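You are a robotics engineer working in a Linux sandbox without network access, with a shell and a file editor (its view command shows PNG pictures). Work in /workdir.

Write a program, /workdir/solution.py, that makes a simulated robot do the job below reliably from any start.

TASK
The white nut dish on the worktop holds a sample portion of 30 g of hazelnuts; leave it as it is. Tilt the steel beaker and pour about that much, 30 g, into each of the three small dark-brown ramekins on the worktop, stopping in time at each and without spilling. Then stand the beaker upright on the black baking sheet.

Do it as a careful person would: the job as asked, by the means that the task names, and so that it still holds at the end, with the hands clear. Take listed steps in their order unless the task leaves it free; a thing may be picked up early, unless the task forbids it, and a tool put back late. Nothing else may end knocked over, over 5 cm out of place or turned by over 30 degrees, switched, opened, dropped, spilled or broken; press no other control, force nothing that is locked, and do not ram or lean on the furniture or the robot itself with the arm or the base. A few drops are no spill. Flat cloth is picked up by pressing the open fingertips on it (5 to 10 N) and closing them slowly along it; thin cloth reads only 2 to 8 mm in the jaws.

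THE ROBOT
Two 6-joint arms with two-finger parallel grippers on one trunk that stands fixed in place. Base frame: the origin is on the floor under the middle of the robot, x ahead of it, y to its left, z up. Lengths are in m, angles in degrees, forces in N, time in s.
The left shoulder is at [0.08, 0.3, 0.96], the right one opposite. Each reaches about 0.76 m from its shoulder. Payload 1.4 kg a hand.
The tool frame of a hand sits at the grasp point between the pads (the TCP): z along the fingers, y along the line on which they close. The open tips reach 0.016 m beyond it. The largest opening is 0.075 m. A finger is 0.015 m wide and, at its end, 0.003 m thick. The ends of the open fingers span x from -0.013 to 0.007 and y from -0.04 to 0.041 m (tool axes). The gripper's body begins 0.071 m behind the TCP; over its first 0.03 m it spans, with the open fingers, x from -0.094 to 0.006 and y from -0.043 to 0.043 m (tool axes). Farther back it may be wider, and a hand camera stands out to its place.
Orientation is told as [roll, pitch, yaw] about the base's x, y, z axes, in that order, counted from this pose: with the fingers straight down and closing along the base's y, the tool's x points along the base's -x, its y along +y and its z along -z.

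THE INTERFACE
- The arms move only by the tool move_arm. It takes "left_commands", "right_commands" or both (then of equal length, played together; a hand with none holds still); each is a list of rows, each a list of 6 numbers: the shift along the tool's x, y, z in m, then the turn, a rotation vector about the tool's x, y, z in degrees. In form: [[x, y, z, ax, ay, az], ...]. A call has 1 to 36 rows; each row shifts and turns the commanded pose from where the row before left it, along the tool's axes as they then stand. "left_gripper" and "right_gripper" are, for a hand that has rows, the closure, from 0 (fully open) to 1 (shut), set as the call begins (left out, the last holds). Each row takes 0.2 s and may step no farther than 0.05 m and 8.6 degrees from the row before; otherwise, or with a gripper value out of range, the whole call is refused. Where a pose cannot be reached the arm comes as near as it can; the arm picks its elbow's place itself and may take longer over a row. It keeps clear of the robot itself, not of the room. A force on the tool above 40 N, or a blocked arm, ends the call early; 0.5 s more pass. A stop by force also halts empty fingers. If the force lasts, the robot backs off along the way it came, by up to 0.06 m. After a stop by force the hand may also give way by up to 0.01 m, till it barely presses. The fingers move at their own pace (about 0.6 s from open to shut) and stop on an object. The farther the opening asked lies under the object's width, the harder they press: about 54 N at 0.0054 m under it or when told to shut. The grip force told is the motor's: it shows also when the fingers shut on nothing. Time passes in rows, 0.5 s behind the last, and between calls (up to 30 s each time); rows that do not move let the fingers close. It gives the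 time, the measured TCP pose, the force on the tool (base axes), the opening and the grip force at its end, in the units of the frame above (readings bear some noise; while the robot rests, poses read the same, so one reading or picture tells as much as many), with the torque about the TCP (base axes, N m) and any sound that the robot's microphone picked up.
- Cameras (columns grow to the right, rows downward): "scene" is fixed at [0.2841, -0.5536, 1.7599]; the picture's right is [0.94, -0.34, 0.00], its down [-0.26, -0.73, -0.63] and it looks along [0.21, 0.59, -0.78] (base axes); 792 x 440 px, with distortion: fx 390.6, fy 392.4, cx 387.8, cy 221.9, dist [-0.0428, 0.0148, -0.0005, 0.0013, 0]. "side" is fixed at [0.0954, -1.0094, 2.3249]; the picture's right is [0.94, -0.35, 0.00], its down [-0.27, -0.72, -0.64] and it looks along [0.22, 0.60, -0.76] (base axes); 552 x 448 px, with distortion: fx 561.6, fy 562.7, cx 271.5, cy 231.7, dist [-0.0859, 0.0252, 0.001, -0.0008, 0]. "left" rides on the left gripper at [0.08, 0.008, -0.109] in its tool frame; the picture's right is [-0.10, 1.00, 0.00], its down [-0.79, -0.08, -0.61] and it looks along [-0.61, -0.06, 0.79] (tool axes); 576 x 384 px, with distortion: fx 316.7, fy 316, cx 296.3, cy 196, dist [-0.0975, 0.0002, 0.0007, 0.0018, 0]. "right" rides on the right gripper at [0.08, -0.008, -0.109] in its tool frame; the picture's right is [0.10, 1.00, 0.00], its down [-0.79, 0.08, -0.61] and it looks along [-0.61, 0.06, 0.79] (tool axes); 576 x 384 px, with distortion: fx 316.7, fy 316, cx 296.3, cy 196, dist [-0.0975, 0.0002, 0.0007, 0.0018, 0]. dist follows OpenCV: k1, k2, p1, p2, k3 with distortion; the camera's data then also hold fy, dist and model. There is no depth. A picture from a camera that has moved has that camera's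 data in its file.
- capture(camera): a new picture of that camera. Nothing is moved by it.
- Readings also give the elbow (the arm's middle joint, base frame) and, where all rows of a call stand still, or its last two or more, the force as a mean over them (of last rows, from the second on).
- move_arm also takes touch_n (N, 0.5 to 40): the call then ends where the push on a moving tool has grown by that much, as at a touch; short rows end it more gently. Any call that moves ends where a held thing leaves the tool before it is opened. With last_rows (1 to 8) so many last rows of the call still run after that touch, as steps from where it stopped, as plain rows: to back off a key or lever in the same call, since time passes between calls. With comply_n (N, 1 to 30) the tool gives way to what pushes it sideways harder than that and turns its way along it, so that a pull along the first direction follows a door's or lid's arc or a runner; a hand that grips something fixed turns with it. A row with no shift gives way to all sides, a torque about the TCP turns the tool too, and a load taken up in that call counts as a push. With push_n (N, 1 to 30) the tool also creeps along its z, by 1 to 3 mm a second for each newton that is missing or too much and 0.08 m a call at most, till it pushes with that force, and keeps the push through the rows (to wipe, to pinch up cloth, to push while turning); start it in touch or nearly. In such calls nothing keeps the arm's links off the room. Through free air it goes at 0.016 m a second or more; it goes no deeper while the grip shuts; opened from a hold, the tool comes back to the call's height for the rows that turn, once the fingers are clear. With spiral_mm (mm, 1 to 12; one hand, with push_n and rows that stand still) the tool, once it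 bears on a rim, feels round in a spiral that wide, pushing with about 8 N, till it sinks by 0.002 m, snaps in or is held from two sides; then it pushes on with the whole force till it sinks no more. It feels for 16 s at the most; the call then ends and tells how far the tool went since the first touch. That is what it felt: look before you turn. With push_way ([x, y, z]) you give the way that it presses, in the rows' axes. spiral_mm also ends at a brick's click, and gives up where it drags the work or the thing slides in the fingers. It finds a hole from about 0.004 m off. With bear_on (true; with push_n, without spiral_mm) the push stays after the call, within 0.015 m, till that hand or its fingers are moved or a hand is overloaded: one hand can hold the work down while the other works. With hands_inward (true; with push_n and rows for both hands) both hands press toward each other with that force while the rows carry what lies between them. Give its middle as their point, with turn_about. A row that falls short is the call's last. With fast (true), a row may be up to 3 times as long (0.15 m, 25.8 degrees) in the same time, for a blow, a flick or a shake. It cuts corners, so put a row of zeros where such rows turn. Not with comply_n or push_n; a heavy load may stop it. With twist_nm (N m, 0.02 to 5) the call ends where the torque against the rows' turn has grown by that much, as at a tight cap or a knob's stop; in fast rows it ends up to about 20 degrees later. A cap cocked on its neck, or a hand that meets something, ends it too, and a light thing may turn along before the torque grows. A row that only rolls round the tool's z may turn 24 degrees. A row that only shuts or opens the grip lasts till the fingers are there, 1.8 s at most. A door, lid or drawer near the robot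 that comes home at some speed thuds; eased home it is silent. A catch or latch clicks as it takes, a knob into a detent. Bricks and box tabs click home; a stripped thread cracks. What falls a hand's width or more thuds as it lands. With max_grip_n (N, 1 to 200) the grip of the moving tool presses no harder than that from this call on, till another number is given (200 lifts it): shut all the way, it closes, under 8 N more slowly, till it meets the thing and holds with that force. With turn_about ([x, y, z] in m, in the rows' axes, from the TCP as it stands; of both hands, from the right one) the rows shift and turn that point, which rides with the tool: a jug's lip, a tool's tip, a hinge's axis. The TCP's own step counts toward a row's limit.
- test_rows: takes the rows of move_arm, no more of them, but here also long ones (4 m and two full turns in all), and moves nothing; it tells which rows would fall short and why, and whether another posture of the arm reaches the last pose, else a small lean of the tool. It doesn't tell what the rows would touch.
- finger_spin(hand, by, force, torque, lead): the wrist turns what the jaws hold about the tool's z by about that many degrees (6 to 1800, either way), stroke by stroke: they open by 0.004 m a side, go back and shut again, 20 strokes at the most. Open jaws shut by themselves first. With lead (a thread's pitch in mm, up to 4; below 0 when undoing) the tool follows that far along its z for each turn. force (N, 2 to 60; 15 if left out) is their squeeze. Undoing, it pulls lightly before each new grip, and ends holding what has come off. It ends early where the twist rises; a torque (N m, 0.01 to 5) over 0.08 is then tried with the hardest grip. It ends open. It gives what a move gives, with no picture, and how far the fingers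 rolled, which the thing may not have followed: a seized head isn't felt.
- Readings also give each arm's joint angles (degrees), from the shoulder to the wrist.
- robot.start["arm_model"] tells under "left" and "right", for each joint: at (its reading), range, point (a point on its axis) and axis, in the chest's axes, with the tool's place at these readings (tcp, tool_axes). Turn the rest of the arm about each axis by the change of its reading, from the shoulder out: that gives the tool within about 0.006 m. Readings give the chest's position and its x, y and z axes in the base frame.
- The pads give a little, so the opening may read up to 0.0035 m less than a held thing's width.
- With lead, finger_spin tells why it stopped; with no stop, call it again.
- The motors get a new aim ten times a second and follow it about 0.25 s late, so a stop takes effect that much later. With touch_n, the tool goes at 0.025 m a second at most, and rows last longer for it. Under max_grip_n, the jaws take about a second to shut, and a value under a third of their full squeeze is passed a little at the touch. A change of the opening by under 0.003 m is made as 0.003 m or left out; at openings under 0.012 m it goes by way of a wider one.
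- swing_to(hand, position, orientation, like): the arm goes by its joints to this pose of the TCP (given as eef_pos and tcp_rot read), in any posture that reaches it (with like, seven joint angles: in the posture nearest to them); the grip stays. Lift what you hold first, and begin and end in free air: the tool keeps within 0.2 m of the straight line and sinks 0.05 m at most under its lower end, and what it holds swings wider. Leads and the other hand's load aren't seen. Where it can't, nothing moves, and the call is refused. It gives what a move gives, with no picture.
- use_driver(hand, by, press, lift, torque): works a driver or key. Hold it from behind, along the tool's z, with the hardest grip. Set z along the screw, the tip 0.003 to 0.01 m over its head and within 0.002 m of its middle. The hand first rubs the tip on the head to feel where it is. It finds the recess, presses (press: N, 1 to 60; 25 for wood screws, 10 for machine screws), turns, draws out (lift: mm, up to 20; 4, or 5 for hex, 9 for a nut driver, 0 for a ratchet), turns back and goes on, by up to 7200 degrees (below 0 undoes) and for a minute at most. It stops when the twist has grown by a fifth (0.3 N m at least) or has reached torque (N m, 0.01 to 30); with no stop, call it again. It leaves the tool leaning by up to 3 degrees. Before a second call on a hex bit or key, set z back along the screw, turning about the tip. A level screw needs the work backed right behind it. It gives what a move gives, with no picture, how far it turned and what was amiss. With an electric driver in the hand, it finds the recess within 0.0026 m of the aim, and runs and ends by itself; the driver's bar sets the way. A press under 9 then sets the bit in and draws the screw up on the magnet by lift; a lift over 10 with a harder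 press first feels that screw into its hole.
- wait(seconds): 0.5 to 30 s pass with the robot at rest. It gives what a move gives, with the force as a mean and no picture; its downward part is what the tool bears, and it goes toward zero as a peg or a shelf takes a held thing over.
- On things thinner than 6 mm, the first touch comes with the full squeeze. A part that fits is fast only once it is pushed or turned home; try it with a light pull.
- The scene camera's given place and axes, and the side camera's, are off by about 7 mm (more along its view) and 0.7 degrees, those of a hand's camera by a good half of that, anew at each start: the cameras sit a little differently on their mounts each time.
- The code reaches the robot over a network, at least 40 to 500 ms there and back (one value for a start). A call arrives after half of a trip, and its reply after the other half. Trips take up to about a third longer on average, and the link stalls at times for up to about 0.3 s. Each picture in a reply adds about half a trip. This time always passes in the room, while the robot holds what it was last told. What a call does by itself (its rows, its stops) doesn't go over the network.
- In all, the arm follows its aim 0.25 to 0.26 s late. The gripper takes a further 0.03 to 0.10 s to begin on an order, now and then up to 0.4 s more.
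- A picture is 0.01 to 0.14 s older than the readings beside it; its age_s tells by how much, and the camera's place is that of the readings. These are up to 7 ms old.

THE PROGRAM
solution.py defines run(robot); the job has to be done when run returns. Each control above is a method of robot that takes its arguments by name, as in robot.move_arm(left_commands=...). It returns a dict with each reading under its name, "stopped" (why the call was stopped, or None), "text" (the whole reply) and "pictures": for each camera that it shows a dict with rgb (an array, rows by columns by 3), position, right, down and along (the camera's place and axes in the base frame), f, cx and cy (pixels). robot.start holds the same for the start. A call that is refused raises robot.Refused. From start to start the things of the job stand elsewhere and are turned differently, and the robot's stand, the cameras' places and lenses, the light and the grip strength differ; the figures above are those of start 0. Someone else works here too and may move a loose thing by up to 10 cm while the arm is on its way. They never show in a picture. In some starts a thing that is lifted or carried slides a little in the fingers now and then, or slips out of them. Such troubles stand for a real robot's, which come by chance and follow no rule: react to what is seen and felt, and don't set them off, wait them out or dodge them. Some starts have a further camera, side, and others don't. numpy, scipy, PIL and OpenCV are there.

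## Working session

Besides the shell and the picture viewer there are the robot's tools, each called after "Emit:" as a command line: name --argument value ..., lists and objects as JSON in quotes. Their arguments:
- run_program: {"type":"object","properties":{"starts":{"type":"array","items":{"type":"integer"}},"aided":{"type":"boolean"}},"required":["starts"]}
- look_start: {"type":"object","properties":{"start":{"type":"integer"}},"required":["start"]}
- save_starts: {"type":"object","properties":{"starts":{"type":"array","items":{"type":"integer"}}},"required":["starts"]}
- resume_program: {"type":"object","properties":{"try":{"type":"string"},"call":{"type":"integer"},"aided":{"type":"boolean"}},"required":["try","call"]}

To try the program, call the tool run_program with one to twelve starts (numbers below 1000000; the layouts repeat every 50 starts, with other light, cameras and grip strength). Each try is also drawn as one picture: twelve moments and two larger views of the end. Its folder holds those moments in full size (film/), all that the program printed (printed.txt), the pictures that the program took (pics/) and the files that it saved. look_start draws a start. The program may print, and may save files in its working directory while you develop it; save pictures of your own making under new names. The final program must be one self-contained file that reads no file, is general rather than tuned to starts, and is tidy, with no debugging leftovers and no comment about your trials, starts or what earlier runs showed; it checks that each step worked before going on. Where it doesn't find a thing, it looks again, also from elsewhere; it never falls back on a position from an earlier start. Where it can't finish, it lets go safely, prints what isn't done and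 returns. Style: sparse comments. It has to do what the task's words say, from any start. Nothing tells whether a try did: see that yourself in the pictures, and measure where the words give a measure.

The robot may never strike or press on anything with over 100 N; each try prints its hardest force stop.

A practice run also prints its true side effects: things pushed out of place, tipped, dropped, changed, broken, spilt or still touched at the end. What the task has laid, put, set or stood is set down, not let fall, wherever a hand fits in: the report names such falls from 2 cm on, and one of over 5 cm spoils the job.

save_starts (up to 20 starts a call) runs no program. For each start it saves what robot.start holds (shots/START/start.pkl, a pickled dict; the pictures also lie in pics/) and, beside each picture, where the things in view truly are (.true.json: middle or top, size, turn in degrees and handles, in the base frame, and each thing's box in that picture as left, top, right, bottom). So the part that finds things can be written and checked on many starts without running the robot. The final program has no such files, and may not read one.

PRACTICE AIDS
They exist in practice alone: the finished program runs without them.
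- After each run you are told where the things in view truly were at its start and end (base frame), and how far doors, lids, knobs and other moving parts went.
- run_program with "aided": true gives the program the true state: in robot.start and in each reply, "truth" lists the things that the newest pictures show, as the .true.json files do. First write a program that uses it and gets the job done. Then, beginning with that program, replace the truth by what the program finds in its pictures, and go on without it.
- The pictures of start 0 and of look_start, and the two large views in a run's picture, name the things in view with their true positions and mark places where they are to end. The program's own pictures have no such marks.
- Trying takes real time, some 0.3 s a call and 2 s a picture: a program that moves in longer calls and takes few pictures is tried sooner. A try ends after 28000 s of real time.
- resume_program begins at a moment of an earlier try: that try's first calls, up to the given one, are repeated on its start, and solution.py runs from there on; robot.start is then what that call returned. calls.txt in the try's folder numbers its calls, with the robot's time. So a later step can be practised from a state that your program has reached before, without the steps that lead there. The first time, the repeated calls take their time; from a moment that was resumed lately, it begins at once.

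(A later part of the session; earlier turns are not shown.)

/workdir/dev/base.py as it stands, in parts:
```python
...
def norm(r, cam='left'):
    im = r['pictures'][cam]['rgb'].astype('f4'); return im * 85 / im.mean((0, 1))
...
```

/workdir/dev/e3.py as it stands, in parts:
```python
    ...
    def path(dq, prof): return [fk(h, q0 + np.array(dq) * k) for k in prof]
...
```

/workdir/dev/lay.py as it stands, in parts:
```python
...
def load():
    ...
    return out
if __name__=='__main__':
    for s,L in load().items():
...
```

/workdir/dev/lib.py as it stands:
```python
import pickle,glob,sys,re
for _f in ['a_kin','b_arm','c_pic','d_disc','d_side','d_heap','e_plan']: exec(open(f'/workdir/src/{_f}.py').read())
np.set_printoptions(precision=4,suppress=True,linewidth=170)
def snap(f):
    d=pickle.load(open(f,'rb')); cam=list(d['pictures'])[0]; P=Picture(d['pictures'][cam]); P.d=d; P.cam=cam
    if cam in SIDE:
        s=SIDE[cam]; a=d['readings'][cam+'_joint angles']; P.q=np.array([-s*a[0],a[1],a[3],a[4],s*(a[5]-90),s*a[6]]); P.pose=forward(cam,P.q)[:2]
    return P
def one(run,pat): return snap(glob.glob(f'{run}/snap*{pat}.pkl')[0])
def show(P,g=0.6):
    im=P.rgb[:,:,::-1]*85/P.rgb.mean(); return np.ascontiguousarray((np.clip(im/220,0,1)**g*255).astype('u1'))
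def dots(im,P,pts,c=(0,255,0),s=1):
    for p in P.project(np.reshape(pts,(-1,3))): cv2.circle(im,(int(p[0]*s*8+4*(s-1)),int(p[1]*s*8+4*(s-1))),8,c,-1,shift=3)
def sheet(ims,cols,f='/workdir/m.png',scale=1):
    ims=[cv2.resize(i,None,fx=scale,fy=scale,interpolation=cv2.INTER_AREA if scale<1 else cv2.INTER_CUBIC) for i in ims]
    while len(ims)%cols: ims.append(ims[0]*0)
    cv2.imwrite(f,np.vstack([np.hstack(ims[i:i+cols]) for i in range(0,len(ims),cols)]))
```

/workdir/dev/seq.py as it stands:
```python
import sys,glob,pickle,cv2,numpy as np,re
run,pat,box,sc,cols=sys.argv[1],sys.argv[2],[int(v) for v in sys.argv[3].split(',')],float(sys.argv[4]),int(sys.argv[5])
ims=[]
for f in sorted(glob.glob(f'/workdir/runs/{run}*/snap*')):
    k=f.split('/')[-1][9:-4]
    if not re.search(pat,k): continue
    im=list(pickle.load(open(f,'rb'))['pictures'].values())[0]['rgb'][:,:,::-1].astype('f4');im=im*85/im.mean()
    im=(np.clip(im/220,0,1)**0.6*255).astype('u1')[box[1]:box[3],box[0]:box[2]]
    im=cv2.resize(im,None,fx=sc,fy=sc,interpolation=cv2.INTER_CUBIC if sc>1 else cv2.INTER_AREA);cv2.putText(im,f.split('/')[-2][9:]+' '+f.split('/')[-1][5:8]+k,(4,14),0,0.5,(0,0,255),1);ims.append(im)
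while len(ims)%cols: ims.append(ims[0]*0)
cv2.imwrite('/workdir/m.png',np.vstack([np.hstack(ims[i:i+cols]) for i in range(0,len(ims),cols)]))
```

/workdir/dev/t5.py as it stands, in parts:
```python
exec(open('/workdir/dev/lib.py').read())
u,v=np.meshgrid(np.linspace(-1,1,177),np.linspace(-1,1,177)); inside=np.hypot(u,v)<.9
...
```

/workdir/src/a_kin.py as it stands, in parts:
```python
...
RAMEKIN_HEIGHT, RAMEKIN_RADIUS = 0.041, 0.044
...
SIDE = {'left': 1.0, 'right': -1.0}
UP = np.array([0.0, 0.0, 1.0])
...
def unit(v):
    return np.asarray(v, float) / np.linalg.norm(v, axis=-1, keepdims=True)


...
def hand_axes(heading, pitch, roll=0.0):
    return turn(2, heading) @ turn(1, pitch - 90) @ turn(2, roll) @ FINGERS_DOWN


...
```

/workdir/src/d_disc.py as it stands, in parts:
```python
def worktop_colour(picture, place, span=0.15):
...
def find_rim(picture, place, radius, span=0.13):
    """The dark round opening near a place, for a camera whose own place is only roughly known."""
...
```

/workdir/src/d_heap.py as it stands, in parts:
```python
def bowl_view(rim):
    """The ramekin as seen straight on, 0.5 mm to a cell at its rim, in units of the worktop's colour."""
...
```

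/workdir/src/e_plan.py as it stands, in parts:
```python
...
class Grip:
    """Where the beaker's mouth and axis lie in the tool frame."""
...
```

Emit:
run_program --starts '[3,6,7,10,14,16,17,20,23,25,27,28]' --aided true

```text
start 3: the program ran to its end; ended at 152 s after 75 calls; force stops 0; side effects: ramekin tipped; spilled 35 ml or g; ramekin was pushed out of place; ramekin is still touched; something was spilt; picture: runs/015_start3/film.png
truly, at the start (base frame, m): steel beaker middle [0.581, -0.151, 0.983], turned 46.0 degrees; ramekin middle [0.47, -0.025, 0.941], turned -176.0 degrees; ramekin middle [0.523, 0.204, 0.941], turned 3.0 degrees; ramekin middle [0.617, 0.026, 0.941], turned -174.0 degrees; small baking sheet middle [0.563, -0.347, 0.93], turned 94.0 degrees; food box cupboard drawer middle [0.6, -0.265, 0.793], slid to 0.0 (shut 0.0, open 0.41); bowl cupboard drawer middle [0.599, 0.25, 0.792], slid to 0.0 (shut 0.0, open 0.41)
truly, at the end (base frame, m): steel beaker middle [0.578, -0.348, 0.988], turned 59.0 degrees; ramekin middle [0.094, -0.671, 1.636], turned -44.0 degrees; ramekin middle [0.523, 0.204, 0.941], turned 3.0 degrees; ramekin middle [0.617, 0.026, 0.941], turned -174.0 degrees; small baking sheet middle [0.563, -0.347, 0.93], turned 94.0 degrees; bowl cupboard drawer middle [0.599, 0.25, 0.792], slid to 0.0 (shut 0.0, open 0.41)
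truly, parts that move: food box cupboard drawer slides from 0 (shut) to 410 (open) mm: 0 at the start, 0 to 0 on the way, 0 at the end; bowl cupboard drawer slides from 0 (shut) to 410 (open) mm: 0 at the start, 0 to 0 on the way, 0 at the end
target 32 90:1 93:0 96:3 98:3 100:1 103:3 105:17 106:20 107:34 open 0.0629 load 0.28
held 0.0058

start 6: the program ran to its end; ended at 114 s after 74 calls; force stops 0; side effects: ramekin tipped; spilled 27 ml or g; ramekin was pushed out of place; ramekin is still touched; something was spilt; picture: runs/015_start6/film.png
truly, at the start (base frame, m): steel beaker middle [0.609, -0.034, 0.983], turned -12.0 degrees; ramekin middle [0.464, 0.008, 0.941], turned 52.0 degrees; ramekin middle [0.427, 0.244, 0.941], turned 16.0 degrees; ramekin middle [0.631, 0.121, 0.941], turned -6.0 degrees; small baking sheet middle [0.466, -0.279, 0.929], turned 0.0 degrees; bowl cupboard drawer middle [0.599, 0.25, 0.792], slid to 0.0 (shut 0.0, open 0.41); front right hob knob middle [0.391, 0.66, 0.805], turned to -0.0 degrees (shut 0.0, open 240.0)
truly, at the end (base frame, m): steel beaker middle [0.464, -0.273, 0.987], turned -16.0 degrees; ramekin middle [0.098, -0.668, 1.649], turned 75.0 degrees; ramekin middle [0.427, 0.244, 0.941], turned 16.0 degrees; ramekin middle [0.631, 0.121, 0.941], turned -6.0 degrees; small baking sheet middle [0.466, -0.279, 0.929], turned 0.0 degrees; bowl cupboard drawer middle [0.599, 0.25, 0.792], slid to 0.0 (shut 0.0, open 0.41); front right hob knob middle [0.391, 0.66, 0.805], turned to -0.0 degrees (shut 0.0, open 240.0)
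truly, parts that move: bowl cupboard drawer slides from 0 (shut) to 410 (open) mm: 0 at the start, 0 to 0 on the way, 0 at the end; front right hob knob turns from 0 (shut) to 240 (open) degrees: -0 at the start, -0 to -0 on the way, -0 at the end; food box cupboard drawer slides from 0 (shut) to 410 (open) mm: 0 at the start, 0 to 0 on the way, 0 at the end; switch turns from 0 (shut) to 14 (open) degrees: 0 at the start, 0 to 0 on the way, 0 at the end
target 24 90:0 93:0 96:0 99:3 101:1 104:3 106:3 108:14 109:29 open 0.0649 load 0.29
held 0.0062

start 7: the program ran to its end; ended at 141 s after 81 calls; force stops 0; side effects: ramekin tipped; spilled 38 ml or g; ramekin was pushed out of place; ramekin is still touched; something was spilt; picture: runs/015_start7/film.png
truly, at the start (base frame, m): steel beaker middle [0.638, -0.162, 0.983], turned 59.0 degrees; ramekin middle [0.461, -0.113, 0.941], turned -96.0 degrees; ramekin middle [0.469, 0.078, 0.941], turned 161.0 degrees; ramekin middle [0.622, 0.03, 0.941], turned 116.0 degrees; small baking sheet middle [0.612, -0.393, 0.93], turned -153.0 degrees; food box cupboard drawer middle [0.6, -0.315, 0.793], slid to 0.0 (shut 0.0, open 0.41); bowl cupboard drawer middle [0.599, 0.2, 0.792], slid to 0.0 (shut 0.0, open 0.41); front right hob knob middle [0.391, 0.61, 0.805], turned to -0.0 degrees (shut 0.0, open 240.0)
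truly, at the end (base frame, m): steel beaker middle [0.617, -0.386, 0.988], turned 36.0 degrees; ramekin middle [0.104, -0.7, 1.638], turned -138.0 degrees; ramekin middle [0.469, 0.078, 0.941], turned 161.0 degrees; ramekin middle [0.622, 0.03, 0.941], turned 116.0 degrees; small baking sheet middle [0.612, -0.393, 0.93], turned -153.0 degrees; front right hob knob middle [0.391, 0.61, 0.805], turned to -0.0 degrees (shut 0.0, open 240.0); bowl cupboard drawer middle [0.599, 0.2, 0.792], slid to 0.0 (shut 0.0, open 0.41)
truly, parts that move: food box cupboard drawer slides from 0 (shut) to 410 (open) mm: 0 at the start, 0 to 0 on the way, 0 at the end; bowl cupboard drawer slides from 0 (shut) to 410 (open) mm: 0 at the start, 0 to 0 on the way, 0 at the end; front right hob knob turns from 0 (shut) to 240 (open) degrees: -0 at the start, -0 to -0 on the way, -0 at the end; switch turns from 0 (shut) to 14 (open) degrees: 0 at the start, 0 to 0 on the way, 0 at the end
target 35 90:0 93:0 96:0 99:0 102:0 105:4 107:14 108:17 109:22 110:34 111:37 open 0.0644 load 0.29
held 0.0035

start 10: the program ran to its end; ended at 127 s after 71 calls; force stops 0; side effects: ramekin tipped; spilled 40 ml or g; ramekin was pushed out of place; ramekin is still touched; something was spilt; picture: runs/015_start10/film.png
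truly, at the start (base frame, m): steel beaker middle [0.578, -0.124, 0.983], turned 78.0 degrees; ramekin middle [0.436, 0.014, 0.941], turned 96.0 degrees; ramekin middle [0.446, 0.249, 0.941], turned -140.0 degrees; ramekin middle [0.57, 0.05, 0.941], turned 49.0 degrees; small baking sheet middle [0.395, -0.311, 0.929], turned 85.0 degrees; bowl cupboard drawer middle [0.549, 0.25, 0.792], slid to 0.0 (shut 0.0, open 0.41); front right hob knob middle [0.341, 0.66, 0.805], turned to -0.0 degrees (shut 0.0, open 240.0); food box cupboard drawer middle [0.55, -0.265, 0.793], slid to 0.0 (shut 0.0, open 0.41)
truly, at the end (base frame, m): steel beaker middle [0.382, -0.315, 0.987], turned 68.0 degrees; ramekin middle [0.09, -0.685, 1.629], turned 31.0 degrees; ramekin middle [0.446, 0.249, 0.941], turned -140.0 degrees; ramekin middle [0.57, 0.05, 0.941], turned 49.0 degrees; small baking sheet middle [0.395, -0.311, 0.929], turned 85.0 degrees; bowl cupboard drawer middle [0.549, 0.25, 0.792], slid to 0.0 (shut 0.0, open 0.41); front right hob knob middle [0.341, 0.66, 0.805], turned to -0.0 degrees (shut 0.0, open 240.0)
truly, parts that move: bowl cupboard drawer slides from 0 (shut) to 410 (open) mm: 0 at the start, 0 to 0 on the way, 0 at the end; front right hob knob turns from 0 (shut) to 240 (open) degrees: -0 at the start, -0 to -0 on the way, -0 at the end; food box cupboard drawer slides from 0 (shut) to 410 (open) mm: 0 at the start, 0 to 0 on the way, 0 at the end; switch turns from 0 (shut) to 14 (open) degrees: 0 at the start, 0 to 0 on the way, 0 at the end
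target 28 90:0 93:0 96:0 99:3 101:3 103:6 105:36 open 0.0653 load 0.29
held 0.0054

start 14: the program ran to its end; ended at 124 s after 76 calls; force stops 0; side effects: ramekin tipped; spilled 31 ml or g; ramekin was pushed out of place; ramekin is still touched; something was spilt; picture: runs/015_start14/film.png
truly, at the start (base frame, m): steel beaker middle [0.65, -0.1, 0.983], turned 0.0 degrees; ramekin middle [0.518, -0.042, 0.941], turned 32.0 degrees; ramekin middle [0.513, 0.174, 0.941], turned -81.0 degrees; ramekin middle [0.657, 0.015, 0.941], turned 132.0 degrees; small baking sheet middle [0.584, -0.299, 0.93], turned -46.0 degrees; bowl cupboard drawer middle [0.649, 0.3, 0.792], slid to 0.0 (shut 0.0, open 0.41); food box cupboard drawer middle [0.65, -0.215, 0.793], slid to 0.0 (shut 0.0, open 0.41)
truly, at the end (base frame, m): steel beaker middle [0.588, -0.297, 0.988], turned -20.0 degrees; ramekin middle [0.121, -0.67, 1.617], turned 93.0 degrees; ramekin middle [0.513, 0.174, 0.941], turned -81.0 degrees; ramekin middle [0.657, 0.015, 0.941], turned 132.0 degrees; small baking sheet middle [0.584, -0.299, 0.93], turned -46.0 degrees
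truly, parts that move: bowl cupboard drawer slides from 0 (shut) to 410 (open) mm: 0 at the start, 0 to 0 on the way, 0 at the end; food box cupboard drawer slides from 0 (shut) to 410 (open) mm: 0 at the start, 0 to 0 on the way, 0 at the end
target 21 90:0 93:0 96:0 99:5 101:6 103:9 105:16 106:35 open 0.0644 load 0.20
   !! 72 move_arm None ["right hand out of reach, approached as far as the arm can: row 6 (row 6: the arm can't take that pose from this posture; short by 0.02 m and 0.0 degrees)"]
held 0.0031

start 16: the program ran to its end; ended at 123 s after 78 calls; force stops 0; side effects: ramekin tipped; spilled 40 ml or g; ramekin was pushed out of place; ramekin is still touched; something was spilt; picture: runs/015_start16/film.png
truly, at the start (base frame, m): steel beaker middle [0.58, -0.158, 0.983], turned 18.0 degrees; ramekin middle [0.524, -0.014, 0.941], turned -108.0 degrees; ramekin middle [0.486, 0.215, 0.941], turned 172.0 degrees; ramekin middle [0.663, 0.036, 0.941], turned -89.0 degrees; small baking sheet middle [0.652, -0.342, 0.93], turned 163.0 degrees; bowl cupboard drawer middle [0.649, 0.25, 0.792], slid to 0.0 (shut 0.0, open 0.41); food box cupboard drawer middle [0.65, -0.265, 0.793], slid to 0.0 (shut 0.0, open 0.41)
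truly, at the end (base frame, m): steel beaker middle [0.65, -0.338, 0.988], turned 0.0 degrees; ramekin middle [0.12, -0.655, 1.621], turned -139.0 degrees; ramekin middle [0.486, 0.215, 0.941], turned 172.0 degrees; ramekin middle [0.663, 0.036, 0.941], turned -89.0 degrees; small baking sheet middle [0.652, -0.342, 0.93], turned 163.0 degrees
truly, parts that move: bowl cupboard drawer slides from 0 (shut) to 410 (open) mm: 0 at the start, 0 to 0 on the way, 0 at the end; food box cupboard drawer slides from 0 (shut) to 410 (open) mm: 0 at the start, 0 to 0 on the way, 0 at the end
target 26 90:0 93:0 96:0 99:3 101:5 103:16 104:20 105:24 106:36 open 0.0688 load 0.28
   !! 74 move_arm None ["right hand out of reach, approached as far as the arm can: row 5 (row 5: the arm can't take that pose from this posture; short by 0.023 m and 0.0 degrees)"]
held 0.0031

start 17: the program ran to its end; ended at 140 s after 86 calls; force stops 0; side effects: ramekin tipped; spilled 108 ml or g; ramekin was pushed out of place; ramekin is still touched; something was spilt; picture: runs/015_start17/film.png
truly, at the start (base frame, m): steel beaker middle [0.596, -0.069, 0.983], turned -55.0 degrees; ramekin middle [0.416, 0.054, 0.941], turned -55.0 degrees; ramekin middle [0.412, 0.269, 0.941], turned 53.0 degrees; ramekin middle [0.565, 0.139, 0.941], turned 97.0 degrees; small baking sheet middle [0.575, -0.3, 0.93], turned 140.0 degrees; bowl cupboard drawer middle [0.549, 0.3, 0.792], slid to 0.0 (shut 0.0, open 0.41); nut dish middle [0.71, 0.13, 0.943], turned 0.0 degrees
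truly, at the end (base frame, m): steel beaker middle [0.596, -0.306, 0.988], turned -69.0 degrees; ramekin middle [0.068, -0.652, 1.639], turned 176.0 degrees; ramekin middle [0.412, 0.269, 0.941], turned 53.0 degrees; ramekin middle [0.565, 0.139, 0.941], turned 97.0 degrees; small baking sheet middle [0.583, -0.299, 0.93], turned 140.0 degrees; bowl cupboard drawer middle [0.549, 0.3, 0.792], slid to 0.0 (shut 0.0, open 0.41)
truly, parts that move: bowl cupboard drawer slides from 0 (shut) to 410 (open) mm: 0 at the start, 0 to 0 on the way, 0 at the end; food box cupboard drawer slides from 0 (shut) to 410 (open) mm: 0 at the start, 0 to 0 on the way, 0 at the end; switch turns from 0 (shut) to 14 (open) degrees: 0 at the start, 0 to 0 on the way, 0 at the end
target 29 90:1 93:0 96:0 99:1 102:7 104:21 105:14 106:17 107:17 108:15 109:26 110:34 open 0.0621 load 0.20
held 0.0061

start 20: the program ran to its end; ended at 147 s after 83 calls; force stops 0; side effects: ramekin tipped; spilled 48 ml or g; ramekin was pushed out of place; ramekin is still touched; something was spilt; picture: runs/015_start20/film.png
truly, at the start (base frame, m): steel beaker middle [0.639, -0.066, 0.983], turned -23.0 degrees; ramekin middle [0.458, 0.011, 0.941], turned -83.0 degrees; ramekin middle [0.39, 0.175, 0.941], turned 6.0 degrees; ramekin middle [0.555, 0.148, 0.941], turned -114.0 degrees; small baking sheet middle [0.481, -0.25, 0.929], turned 6.0 degrees; bowl cupboard drawer middle [0.549, 0.3, 0.792], slid to 0.0 (shut 0.0, open 0.41); nut dish middle [0.71, 0.13, 0.943], turned 0.0 degrees
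truly, at the end (base frame, m): steel beaker middle [0.482, -0.251, 0.987], turned -30.0 degrees; ramekin middle [0.105, -0.68, 1.643], turned -161.0 degrees; ramekin middle [0.39, 0.175, 0.941], turned 6.0 degrees; ramekin middle [0.555, 0.148, 0.941], turned -114.0 degrees; small baking sheet middle [0.481, -0.25, 0.929], turned 6.0 degrees; bowl cupboard drawer middle [0.549, 0.3, 0.792], slid to 0.0 (shut 0.0, open 0.41)
truly, parts that move: bowl cupboard drawer slides from 0 (shut) to 410 (open) mm: 0 at the start, 0 to 0 on the way, 0 at the end; food box cupboard drawer slides from 0 (shut) to 410 (open) mm: 0 at the start, 0 to 0 on the way, 0 at the end; switch turns from 0 (shut) to 14 (open) degrees: 0 at the start, 0 to 0 on the way, 0 at the end
target 31 90:0 93:0 96:1 99:4 101:11 102:12 103:13 104:26 105:24 106:31 107:46 open 0.0685 load 0.30
held 0.006

start 23: the program ran to its end; ended at 113 s after 76 calls; force stops 0; side effects: ramekin tipped; spilled 31 ml or g; ramekin was pushed out of place; ramekin is still touched; something was spilt; picture: runs/015_start23/film.png
truly, at the start (base frame, m): steel beaker middle [0.685, -0.098, 0.983], turned 93.0 degrees; ramekin middle [0.447, -0.019, 0.941], turned -8.0 degrees; ramekin middle [0.468, 0.21, 0.941], turned -137.0 degrees; ramekin middle [0.631, 0.036, 0.941], turned 90.0 degrees; small baking sheet middle [0.541, -0.352, 0.93], turned 53.0 degrees; food box cupboard drawer middle [0.6, -0.265, 0.793], slid to 0.0 (shut 0.0, open 0.41); bowl cupboard drawer middle [0.599, 0.25, 0.792], slid to 0.0 (shut 0.0, open 0.41)
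truly, at the end (base frame, m): steel beaker middle [0.547, -0.35, 0.988], turned 63.0 degrees; ramekin middle [0.075, -0.681, 1.636], turned 132.0 degrees; ramekin middle [0.468, 0.21, 0.941], turned -137.0 degrees; ramekin middle [0.631, 0.036, 0.941], turned 90.0 degrees; small baking sheet middle [0.541, -0.352, 0.93], turned 53.0 degrees; bowl cupboard drawer middle [0.599, 0.25, 0.792], slid to 0.0 (shut 0.0, open 0.41)
truly, parts that move: food box cupboard drawer slides from 0 (shut) to 410 (open) mm: 0 at the start, 0 to 0 on the way, 0 at the end; bowl cupboard drawer slides from 0 (shut) to 410 (open) mm: 0 at the start, 0 to 0 on the way, 0 at the end; switch turns from 0 (shut) to 14 (open) degrees: 0 at the start, 0 to 0 on the way, 0 at the end
target 22 90:3 92:2 94:2 96:5 98:5 100:5 102:11 103:27 open 0.0644 load 0.25
held 0.0029

start 25: the program ran to its end; ended at 144 s after 74 calls; force stops 0; side effects: ramekin tipped; spilled 28 ml or g; ramekin was pushed out of place; ramekin is still touched; something was spilt; picture: runs/015_start25/film.png
truly, at the start (base frame, m): steel beaker middle [0.527, -0.146, 0.983], turned -77.0 degrees; ramekin middle [0.482, 0.0, 0.941], turned -96.0 degrees; ramekin middle [0.506, 0.239, 0.941], turned 147.0 degrees; ramekin middle [0.619, 0.093, 0.941], turned -127.0 degrees; small baking sheet middle [0.545, -0.358, 0.93], turned 90.0 degrees; food box cupboard drawer middle [0.65, -0.265, 0.793], slid to 0.0 (shut 0.0, open 0.41); bowl cupboard drawer middle [0.649, 0.25, 0.792], slid to 0.0 (shut 0.0, open 0.41)
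truly, at the end (base frame, m): steel beaker middle [0.552, -0.354, 0.988], turned -103.0 degrees; ramekin middle [0.116, -0.676, 1.631], turned -141.0 degrees; ramekin middle [0.506, 0.239, 0.941], turned 147.0 degrees; ramekin middle [0.619, 0.093, 0.941], turned -127.0 degrees; small baking sheet middle [0.545, -0.358, 0.93], turned 90.0 degrees
truly, parts that move: food box cupboard drawer slides from 0 (shut) to 410 (open) mm: 0 at the start, 0 to 0 on the way, 0 at the end; bowl cupboard drawer slides from 0 (shut) to 410 (open) mm: 0 at the start, 0 to 0 on the way, 0 at the end
target 20 90:0 93:0 96:3 98:4 100:10 102:20 103:29 open 0.0692 load 0.29
   !! 70 move_arm None ["right hand out of reach, approached as far as the arm can: row 6 (row 6: the arm can't take that pose from this posture; short by 0.01 m and 0.0 degrees)"]
held 0.0038

start 27: the program ran to its end; ended at 120 s after 75 calls; force stops 0; side effects: ramekin tipped; spilled 36 ml or g; ramekin was pushed out of place; ramekin is still touched; something was spilt; picture: runs/015_start27/film.png
truly, at the start (base frame, m): steel beaker middle [0.584, -0.157, 0.983], turned -6.0 degrees; ramekin middle [0.434, -0.027, 0.941], turned 128.0 degrees; ramekin middle [0.434, 0.167, 0.941], turned -110.0 degrees; ramekin middle [0.556, 0.107, 0.941], turned -91.0 degrees; small baking sheet middle [0.514, -0.34, 0.929], turned -2.0 degrees; bowl cupboard drawer middle [0.549, 0.25, 0.792], slid to 0.0 (shut 0.0, open 0.41); front right hob knob middle [0.341, 0.66, 0.805], turned to -0.0 degrees (shut 0.0, open 240.0); food box cupboard drawer middle [0.55, -0.265, 0.793], slid to 0.0 (shut 0.0, open 0.41)
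truly, at the end (base frame, m): steel beaker middle [0.521, -0.336, 0.987], turned -26.0 degrees; ramekin middle [0.088, -0.674, 1.641], turned 5.0 degrees; ramekin middle [0.434, 0.167, 0.941], turned -110.0 degrees; ramekin middle [0.556, 0.107, 0.941], turned -91.0 degrees; small baking sheet middle [0.514, -0.34, 0.929], turned -2.0 degrees; bowl cupboard drawer middle [0.549, 0.25, 0.792], slid to 0.0 (shut 0.0, open 0.41); front right hob knob middle [0.341, 0.66, 0.805], turned to -0.0 degrees (shut 0.0, open 240.0)
truly, parts that move: bowl cupboard drawer slides from 0 (shut) to 410 (open) mm: 0 at the start, 0 to 0 on the way, 0 at the end; front right hob knob turns from 0 (shut) to 240 (open) degrees: -0 at the start, -0 to -0 on the way, -0 at the end; food box cupboard drawer slides from 0 (shut) to 410 (open) mm: 0 at the start, 0 to 0 on the way, 0 at the end; switch turns from 0 (shut) to 14 (open) degrees: 0 at the start, 0 to 0 on the way, 0 at the end
target 32 90:0 93:0 96:0 99:6 101:3 103:10 105:35 open 0.0639 load 0.28
held 0.0032

start 28: the program ran to its end; ended at 133 s after 72 calls; force stops 0; side effects: ramekin tipped; spilled 34 ml or g; ramekin was pushed out of place; ramekin is still touched; something was spilt; picture: runs/015_start28/film.png
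truly, at the start (base frame, m): steel beaker middle [0.598, -0.08, 0.983], turned -40.0 degrees; ramekin middle [0.473, -0.063, 0.941], turned -123.0 degrees; ramekin middle [0.516, 0.12, 0.941], turned 103.0 degrees; ramekin middle [0.634, 0.077, 0.941], turned -98.0 degrees; small baking sheet middle [0.56, -0.331, 0.93], turned -104.0 degrees; food box cupboard drawer middle [0.6, -0.265, 0.793], slid to 0.0 (shut 0.0, open 0.41); bowl cupboard drawer middle [0.599, 0.25, 0.792], slid to 0.0 (shut 0.0, open 0.41)
truly, at the end (base frame, m): steel beaker middle [0.56, -0.332, 0.988], turned -81.0 degrees; ramekin middle [0.108, -0.667, 1.633], turned -119.0 degrees; ramekin middle [0.516, 0.12, 0.941], turned 103.0 degrees; ramekin middle [0.634, 0.077, 0.941], turned -98.0 degrees; small baking sheet middle [0.56, -0.331, 0.93], turned -104.0 degrees; bowl cupboard drawer middle [0.599, 0.25, 0.792], slid to 0.0 (shut 0.0, open 0.41)
truly, parts that move: food box cupboard drawer slides from 0 (shut) to 410 (open) mm: 0 at the start, 0 to 0 on the way, 0 at the end; bowl cupboard drawer slides from 0 (shut) to 410 (open) mm: 0 at the start, 0 to 0 on the way, 0 at the end
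target 28 90:0 93:0 96:0 99:0 102:4 104:21 105:24 106:34 open 0.068 load 0.25
held 0.0072
```

```bash
cd /workdir && cat > dev/labels.py <<'E'
LABELS={'014_start0':65,'014_start3':39,'014_start4':56,'014_start7':7,
'015_start3':35,'015_start6':27,'015_start7':38,'015_start10':40,'015_start14':31,'015_start16':40,'015_start20':48,'015_start23':31,'015_start25':28,'015_start27':36,'015_start28':34}
E
python dev/seq.py 015_start17 'pre|find|empty|_?t(90|99|10[24579]|110)' 0,0,576,384 0.5 5 && cp m.png m1.png; python dev/seq.py 010 'left_(90|9[46-9]|10[0-4])$' 0,0,576,384 0.62 4 && echo ok
```

```text
ok
```

View /workdir/m1.png

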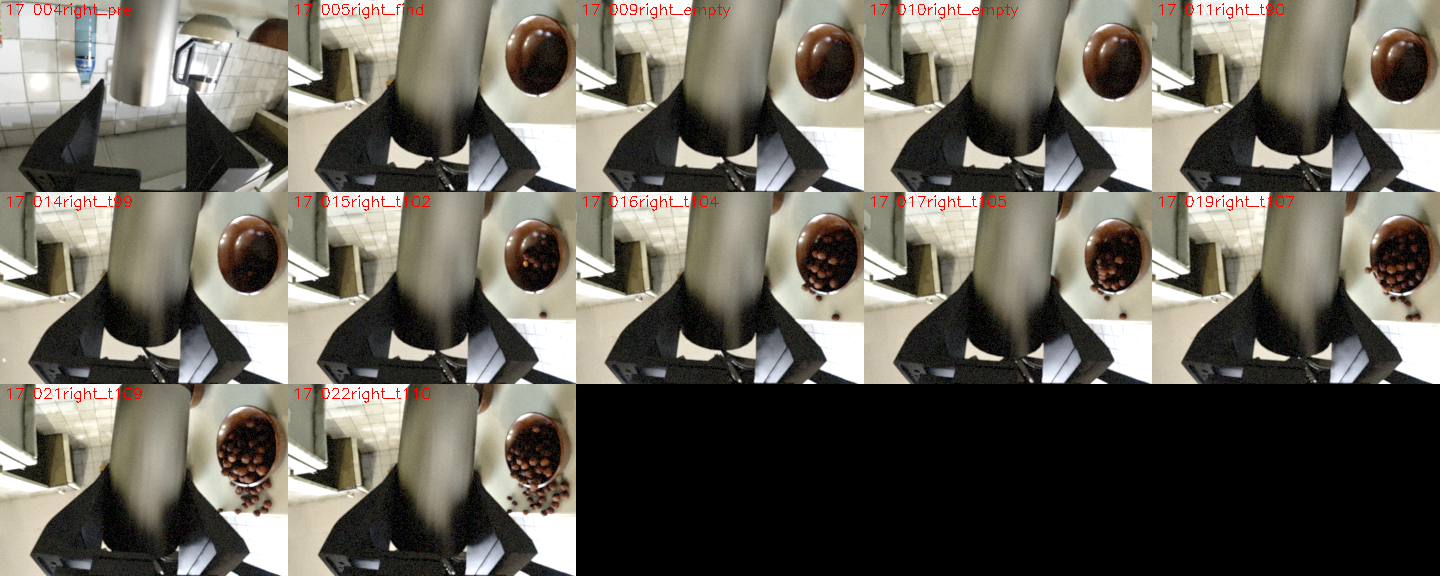

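View /workdir/m.png

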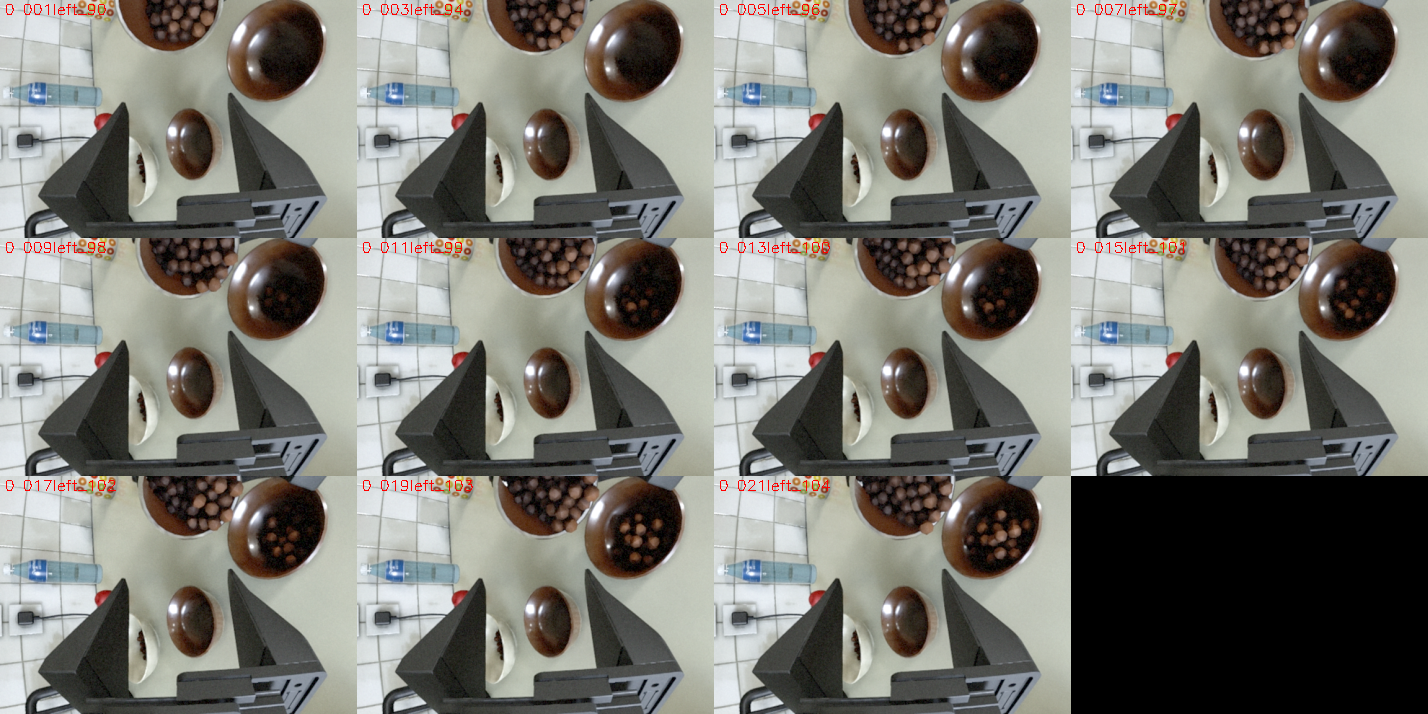

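```bash
cd /workdir && cat > dev/t6.py <<'E'
exec(open('/workdir/dev/lib.py').read())
ims=[]
for run in sorted(glob.glob('runs/'+sys.argv[1]+'*')):
    f=[f for f in sorted(glob.glob(run+'/snap*')) if re.search(sys.argv[2],f)]
    if not f: continue
    P=snap(f[-1]); im=show(P,.5)[0:384,330:576] if P.cam=='right' else show(P,.5)[:,:246]
    im=np.ascontiguousarray(im); cv2.putText(im,run.split('start')[1],(2,14),0,.6,(255,0,0),2); ims.append(im)
sheet(ims,6)
E
python dev/t6.py 015 '_F.pkl' && echo ok
```

```text
ok
```

View /workdir/m.png

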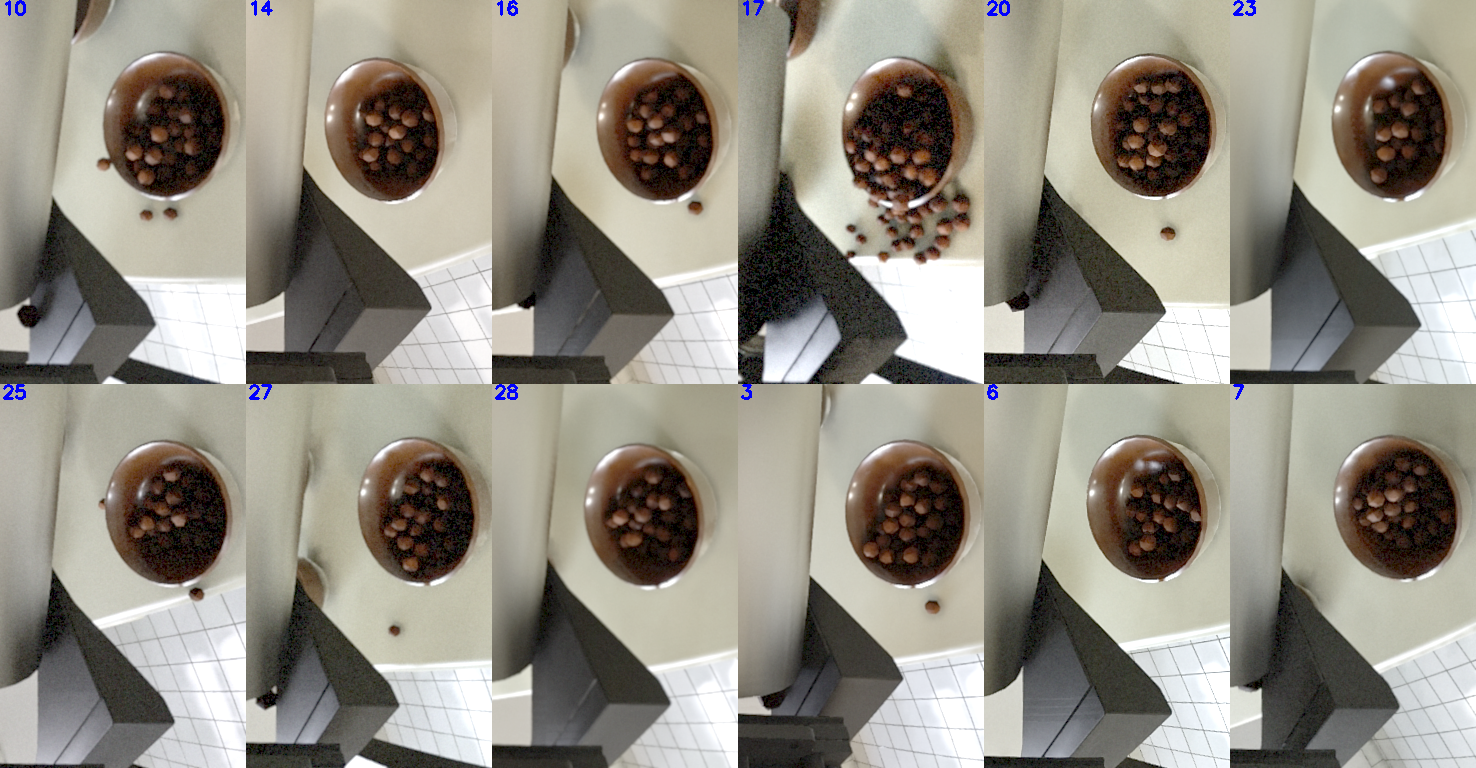

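```bash
cd /workdir && cat > dev/t7.py <<'E'
exec(open('/workdir/dev/lib.py').read())
for run in sorted(glob.glob('runs/'+sys.argv[1]+'*')):
    fs=[f for f in sorted(glob.glob(run+'/snap*')) if re.search(r'empty|_t\d',f)]; s=''
    for f in (fs[0],fs[-1]):
        P=snap(f); r=find_rim(P,P.eye+.22*unit(np.array([.6,-.22,1])@P.axes),RAMEKIN_RADIUS)
        g=Grip((np.zeros(3),hand_axes(0,19)),np.array([0,0,.035])); p,R=P.pose; ax=R@g.axis; c=p+R@g.mouth-.0625*ax
        B=[t for t in P.d['truth'] if t['name']=='steel beaker']; M=min((t for t in P.d['truth'] if t['name']=='ramekin'),key=lambda t:np.linalg.norm(np.array(t['centre'])-r.place))
        if not B: s+=' -'; continue
        d=unit(ax*[1,1,0]); F=np.array([d,np.cross(d,UP),UP]); e=(np.array(B[0]['centre'])-M['centre']-[0,0,.02])-(c-r.place)
        s+=' | err %s tilt %+.0f open %.4f F %.0f'%((1000*F@e).round(),B[0]['tilt']-np.degrees(np.arccos(ax[2])),P.d['readings']['right_opening'],P.d['readings']['right_grip_force'])
    print(run[-7:],s)
E
python dev/t7.py 015; python - <<'E'
import pickle,glob
d=pickle.load(open(sorted(glob.glob('/workdir/runs/015_start17/snap*t105*'))[0],'rb')); print(d['truth'])
E
sed -n 24,40p runs/015_start17/calls.txt | cut -c1-200
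```

```text
start10  | err [4. 3. 0.] tilt +1 open 0.0653 F 50 | err [4. 3. 1.] tilt +1 open 0.0653 F 50
start14  | err [-11.  -2.   2.] tilt -1 open 0.0645 F 50 | err [-11.  -2.   1.] tilt -2 open 0.0644 F 49
start16  | err [-10.  -4.  -1.] tilt -1 open 0.0688 F 55 | err [-9. -4. -2.] tilt -1 open 0.0688 F 55
start17  | err [11. -1. -9.] tilt +2 open 0.0655 F 48 | err [30.  8. -7.] tilt +1 open 0.0621 F 52
start20  | err [-7.  2. -1.] tilt -3 open 0.0685 F 58 | err [-7.  1. -0.] tilt -3 open 0.0685 F 57
start23  | err [ -9. -11.  -2.] tilt +1 open 0.0650 F 57 | err [ -8. -11.  -3.] tilt -0 open 0.0644 F 53
start25  | err [-6.  8. -1.] tilt -1 open 0.0692 F 57 | err [-7.  9. -0.] tilt -1 open 0.0692 F 57
start27  | err [-5. -0. -1.] tilt +1 open 0.0681 F 54 | err [ 1.  2. -1.] tilt -1 open 0.0639 F 54
start28  | err [ -3.  13. -13.] tilt -2 open 0.0683 F 57 | err [-9.  6. -4.] tilt -1 open 0.0680 F 55
_start3  | err [ -9. -10.   1.] tilt +1 open 0.0673 F 52 | err [-6. -7. -1.] tilt -2 open 0.0629 F 48
_start6  | err [-5. -6. -2.] tilt -4 open 0.0651 F 50 | err [-5. -5. -2.] tilt -4 open 0.0649 F 50
_start7  | err [-18.   6.  -0.] tilt -5 open 0.0679 F 55 | err [-11.  14. -12.] tilt -7 open 0.0644 F 49
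[{'name': 'steel beaker', 'centre': [0.411, 0.035, 1.086], 'size': [0.072, 0.072, 0.125], 'yaw': 50.0, 'tilt': 80, 'foot_top_z': [1.025, 1.146]}, {'name': 'ramekin', 'centre': [0.416, 0.055, 0.941], 'size': [0.09, 0.086, 0.041], 'yaw': -56.0, 'tilt': 0, 'foot_top_z': [0.92, 0.961]}, {'name': 'ramekin', 'centre': [0.412, 0.269, 0.941], 'size': [0.09, 0.086, 0.041], 'yaw': 53.0, 'tilt': 0, 'foot_top_z': [0.92, 0.961]}, {'name': 'ramekin', 'centre': [0.565, 0.139, 0.941], 'size': [0.09, 0.086, 0.041], 'yaw': 97.0, 'tilt': 0, 'foot_top_z': [0.92, 0.961]}, {'name': 'small baking sheet', 'centre': [0.575, -0.3, 0.93], 'size': [0.24, 0.18, 0.018], 'yaw': 140.0, 'tilt': 0, 'foot_top_z': [0.92, 0.94]}, {'name': 'nut dish', 'centre': [0.71, 0.13, 0.943], 'size': [0.13, 0.124, 0.046], 'yaw': 0.0, 'tilt': 0, 'foot_top_z': [0.92, 0.966]}, {'name': 'bowl cupboard drawer', 'centre': [0.549, 0.3, 0.792], 'handles': [[0.318, 0.3, 0.822]], 'moves': 'slides', 'axis': [-1.0, 0.0, 0.0], 'now': 0.0, 'shut_open': [0.0, 0.41]}, {'name': 'food box cupboard drawer', 'centre': [0.55, -0.215, 0.793], 'handles': [[0.318, -0.215, 0.82]], 'moves': 'slides', 'axis': [-1.0, 0.0, 0.0], 'now': 0.0, 'shut_open': [0.0, 0.41]}]
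24 32.7 s move_arm
25 32.9 s capture
26 35.6 s move_arm
27 35.8 s capture
28 37.7 s move_arm
29 37.8 s capture
30 39.2 s move_arm
31 39.3 s capture
32 39.7 s capture
33 44.1 s move_arm
34 44.2 s capture
35 48.5 s move_arm
36 48.7 s capture
37 52.9 s move_arm
38 53.1 s capture
39 57.2 s move_arm
40 57.4 s capture
```

```bash
cd /workdir && cat > dev/cache.py <<'E'
exec(open('/workdir/dev/lib.py').read())
import os
def views(run):
    """cached (tag, raw rectified rgb, worktop colour, elevation, distance, opening, quality) for all bowl pictures"""
    c=run+'/views.pkl'
    if os.path.exists(c): return pickle.load(open(c,'rb'))
    out=[]
    for f in sorted(glob.glob(run+'/snap*')):
        tag=f.split('_',3)[-1].split('_',2)[-1][:-4] if 0 else os.path.basename(f)[:-4].split('_',3)[3]
        if not re.match(r'(\d_)?(empty|t\d|E|F)',tag): continue
        P=snap(f)
        if P.cam not in SIDE: continue
        guess=P.d['extra'] if P.d.get('extra') is not None else P.eye+.22*unit(np.array([-SIDE[P.cam]*.6,-.22,1])@P.axes)
        r=find_rim(P,guess,RAMEKIN_RADIUS,0.05)
        if r is None: print('no rim',f); continue
        w=worktop_colour(P,r.place); d=r.place-P.eye
        e=np.hypot(*r.shape[3:]); 
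        out.append(dict(tag=tag,I=(bowl_view(r)*w).astype('f2'),w=w,elev=np.degrees(np.arcsin(-unit(d)[2])),dist=np.linalg.norm(d),open=P.d['readings'][P.cam+'_opening'],q=r.quality,shape=r.shape,place=r.place,eye=P.eye,cam=P.cam,file=f))
    pickle.dump(out,open(c,'wb')); return out
if __name__=='__main__':
    from multiprocessing import Pool
    with Pool(2) as p: p.map(views,sorted(glob.glob('/workdir/runs/'+sys.argv[1]+'*')))
E
time python dev/cache.py '01[45]'; cat > dev/t8.py <<'E'
sys_argv=None
exec(open('/workdir/dev/cache.py').read().split("if __name__")[0]); exec(open('/workdir/dev/labels.py').read())
ims=[]
for run in sorted(glob.glob('/workdir/runs/015*')):
    V=views(run); ts=[v for v in V if v['tag'][0]=='t']
    E=[v for v in V if v['tag']=='empty']; F=[ts[-1]]+[v for v in V if v['tag']=='F']
    if '17' in run: F=[v for v in ts if v['tag']=='t104']
    col=[]
    for G in (E,F):
        I=np.mean([v['I'].astype('f4')/v['w'] for v in G],0); im=np.ascontiguousarray((np.clip(np.nan_to_num(I)/.6,0,1)**.55*255).astype('u1')[...,::-1]); im=cv2.resize(im,(250,195),interpolation=cv2.INTER_CUBIC); col.append(im)
    cv2.putText(col[1],'%s: %s'%(run.split('start')[1],LABELS.get(run.split('/')[-1])),(2,14),0,.5,(255,0,0),2); ims.append(np.vstack(col))
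    print(run[-7:],'w',F[0]['w'].round(),'elev %.0f'%F[0]['elev'],'noise',np.nanstd((E[0]['I'].astype('f4')-E[1]['I'])[110:140,60:110]/1.41,(0,1)).round(1),'floor',np.nanmean(E[0]['I'][110:140,60:110].astype('f4'),(0,1)).round(),'bed',np.nanpercentile(F[0]['I'][110:140,60:110].astype('f4'),30,axis=(0,1)).round())
sheet(ims,6)
E
python dev/t8.py
```

```text
start10 w [140. 137. 116.] elev 47 noise [1.7 1.6 1.6] floor [24. 19. 12.] bed [7. 3. 1.]
start14 w [138. 129. 104.] elev 45 noise [1.3 1.2 1.2] floor [28. 19. 11.] bed [5. 2. 1.]
start16 w [128. 121.  97.] elev 47 noise [0.9 0.9 0.9] floor [15. 10.  5.] bed [3. 1. 0.]
start17 w [109. 107.  90.] elev 49 noise [2.  1.8 1.8] floor [7. 5. 3.] bed [1. 1. 0.]
start20 w [116. 112.  87.] elev 48 noise [2.  2.1 2.1] floor [17. 12.  6.] bed [3. 1. 1.]
start23 w [129. 130. 106.] elev 47 noise [0.7 0.7 0.7] floor [20. 15.  8.] bed [3. 1. 1.]
start25 w [143. 143. 127.] elev 47 noise [2.  1.9 1.9] floor [16. 12.  7.] bed [2. 1. 1.]
start27 w [92. 92. 76.] elev 48 noise [1.8 1.7 1.7] floor [14. 10.  6.] bed [2. 0. 0.]
start28 w [96. 94. 76.] elev 45 noise [0.7 0.6 0.6] floor [17. 12.  6.] bed [3. 1. 0.]
_start3 w [154. 148. 126.] elev 48 noise [0.9 0.9 0.9] floor [21. 15.  9.] bed [3. 1. 0.]
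_start6 w [127. 128. 106.] elev 47 noise [1.2 1.2 1.2] floor [17. 13.  7.] bed [3. 1. 0.]
_start7 w [117. 118.  99.] elev 48 noise [1.6 1.6 1.6] floor [23. 19. 12.] bed [2. 1. 0.]
real	0m46.950s
user	1m27.137s
sys	0m1.520s
```

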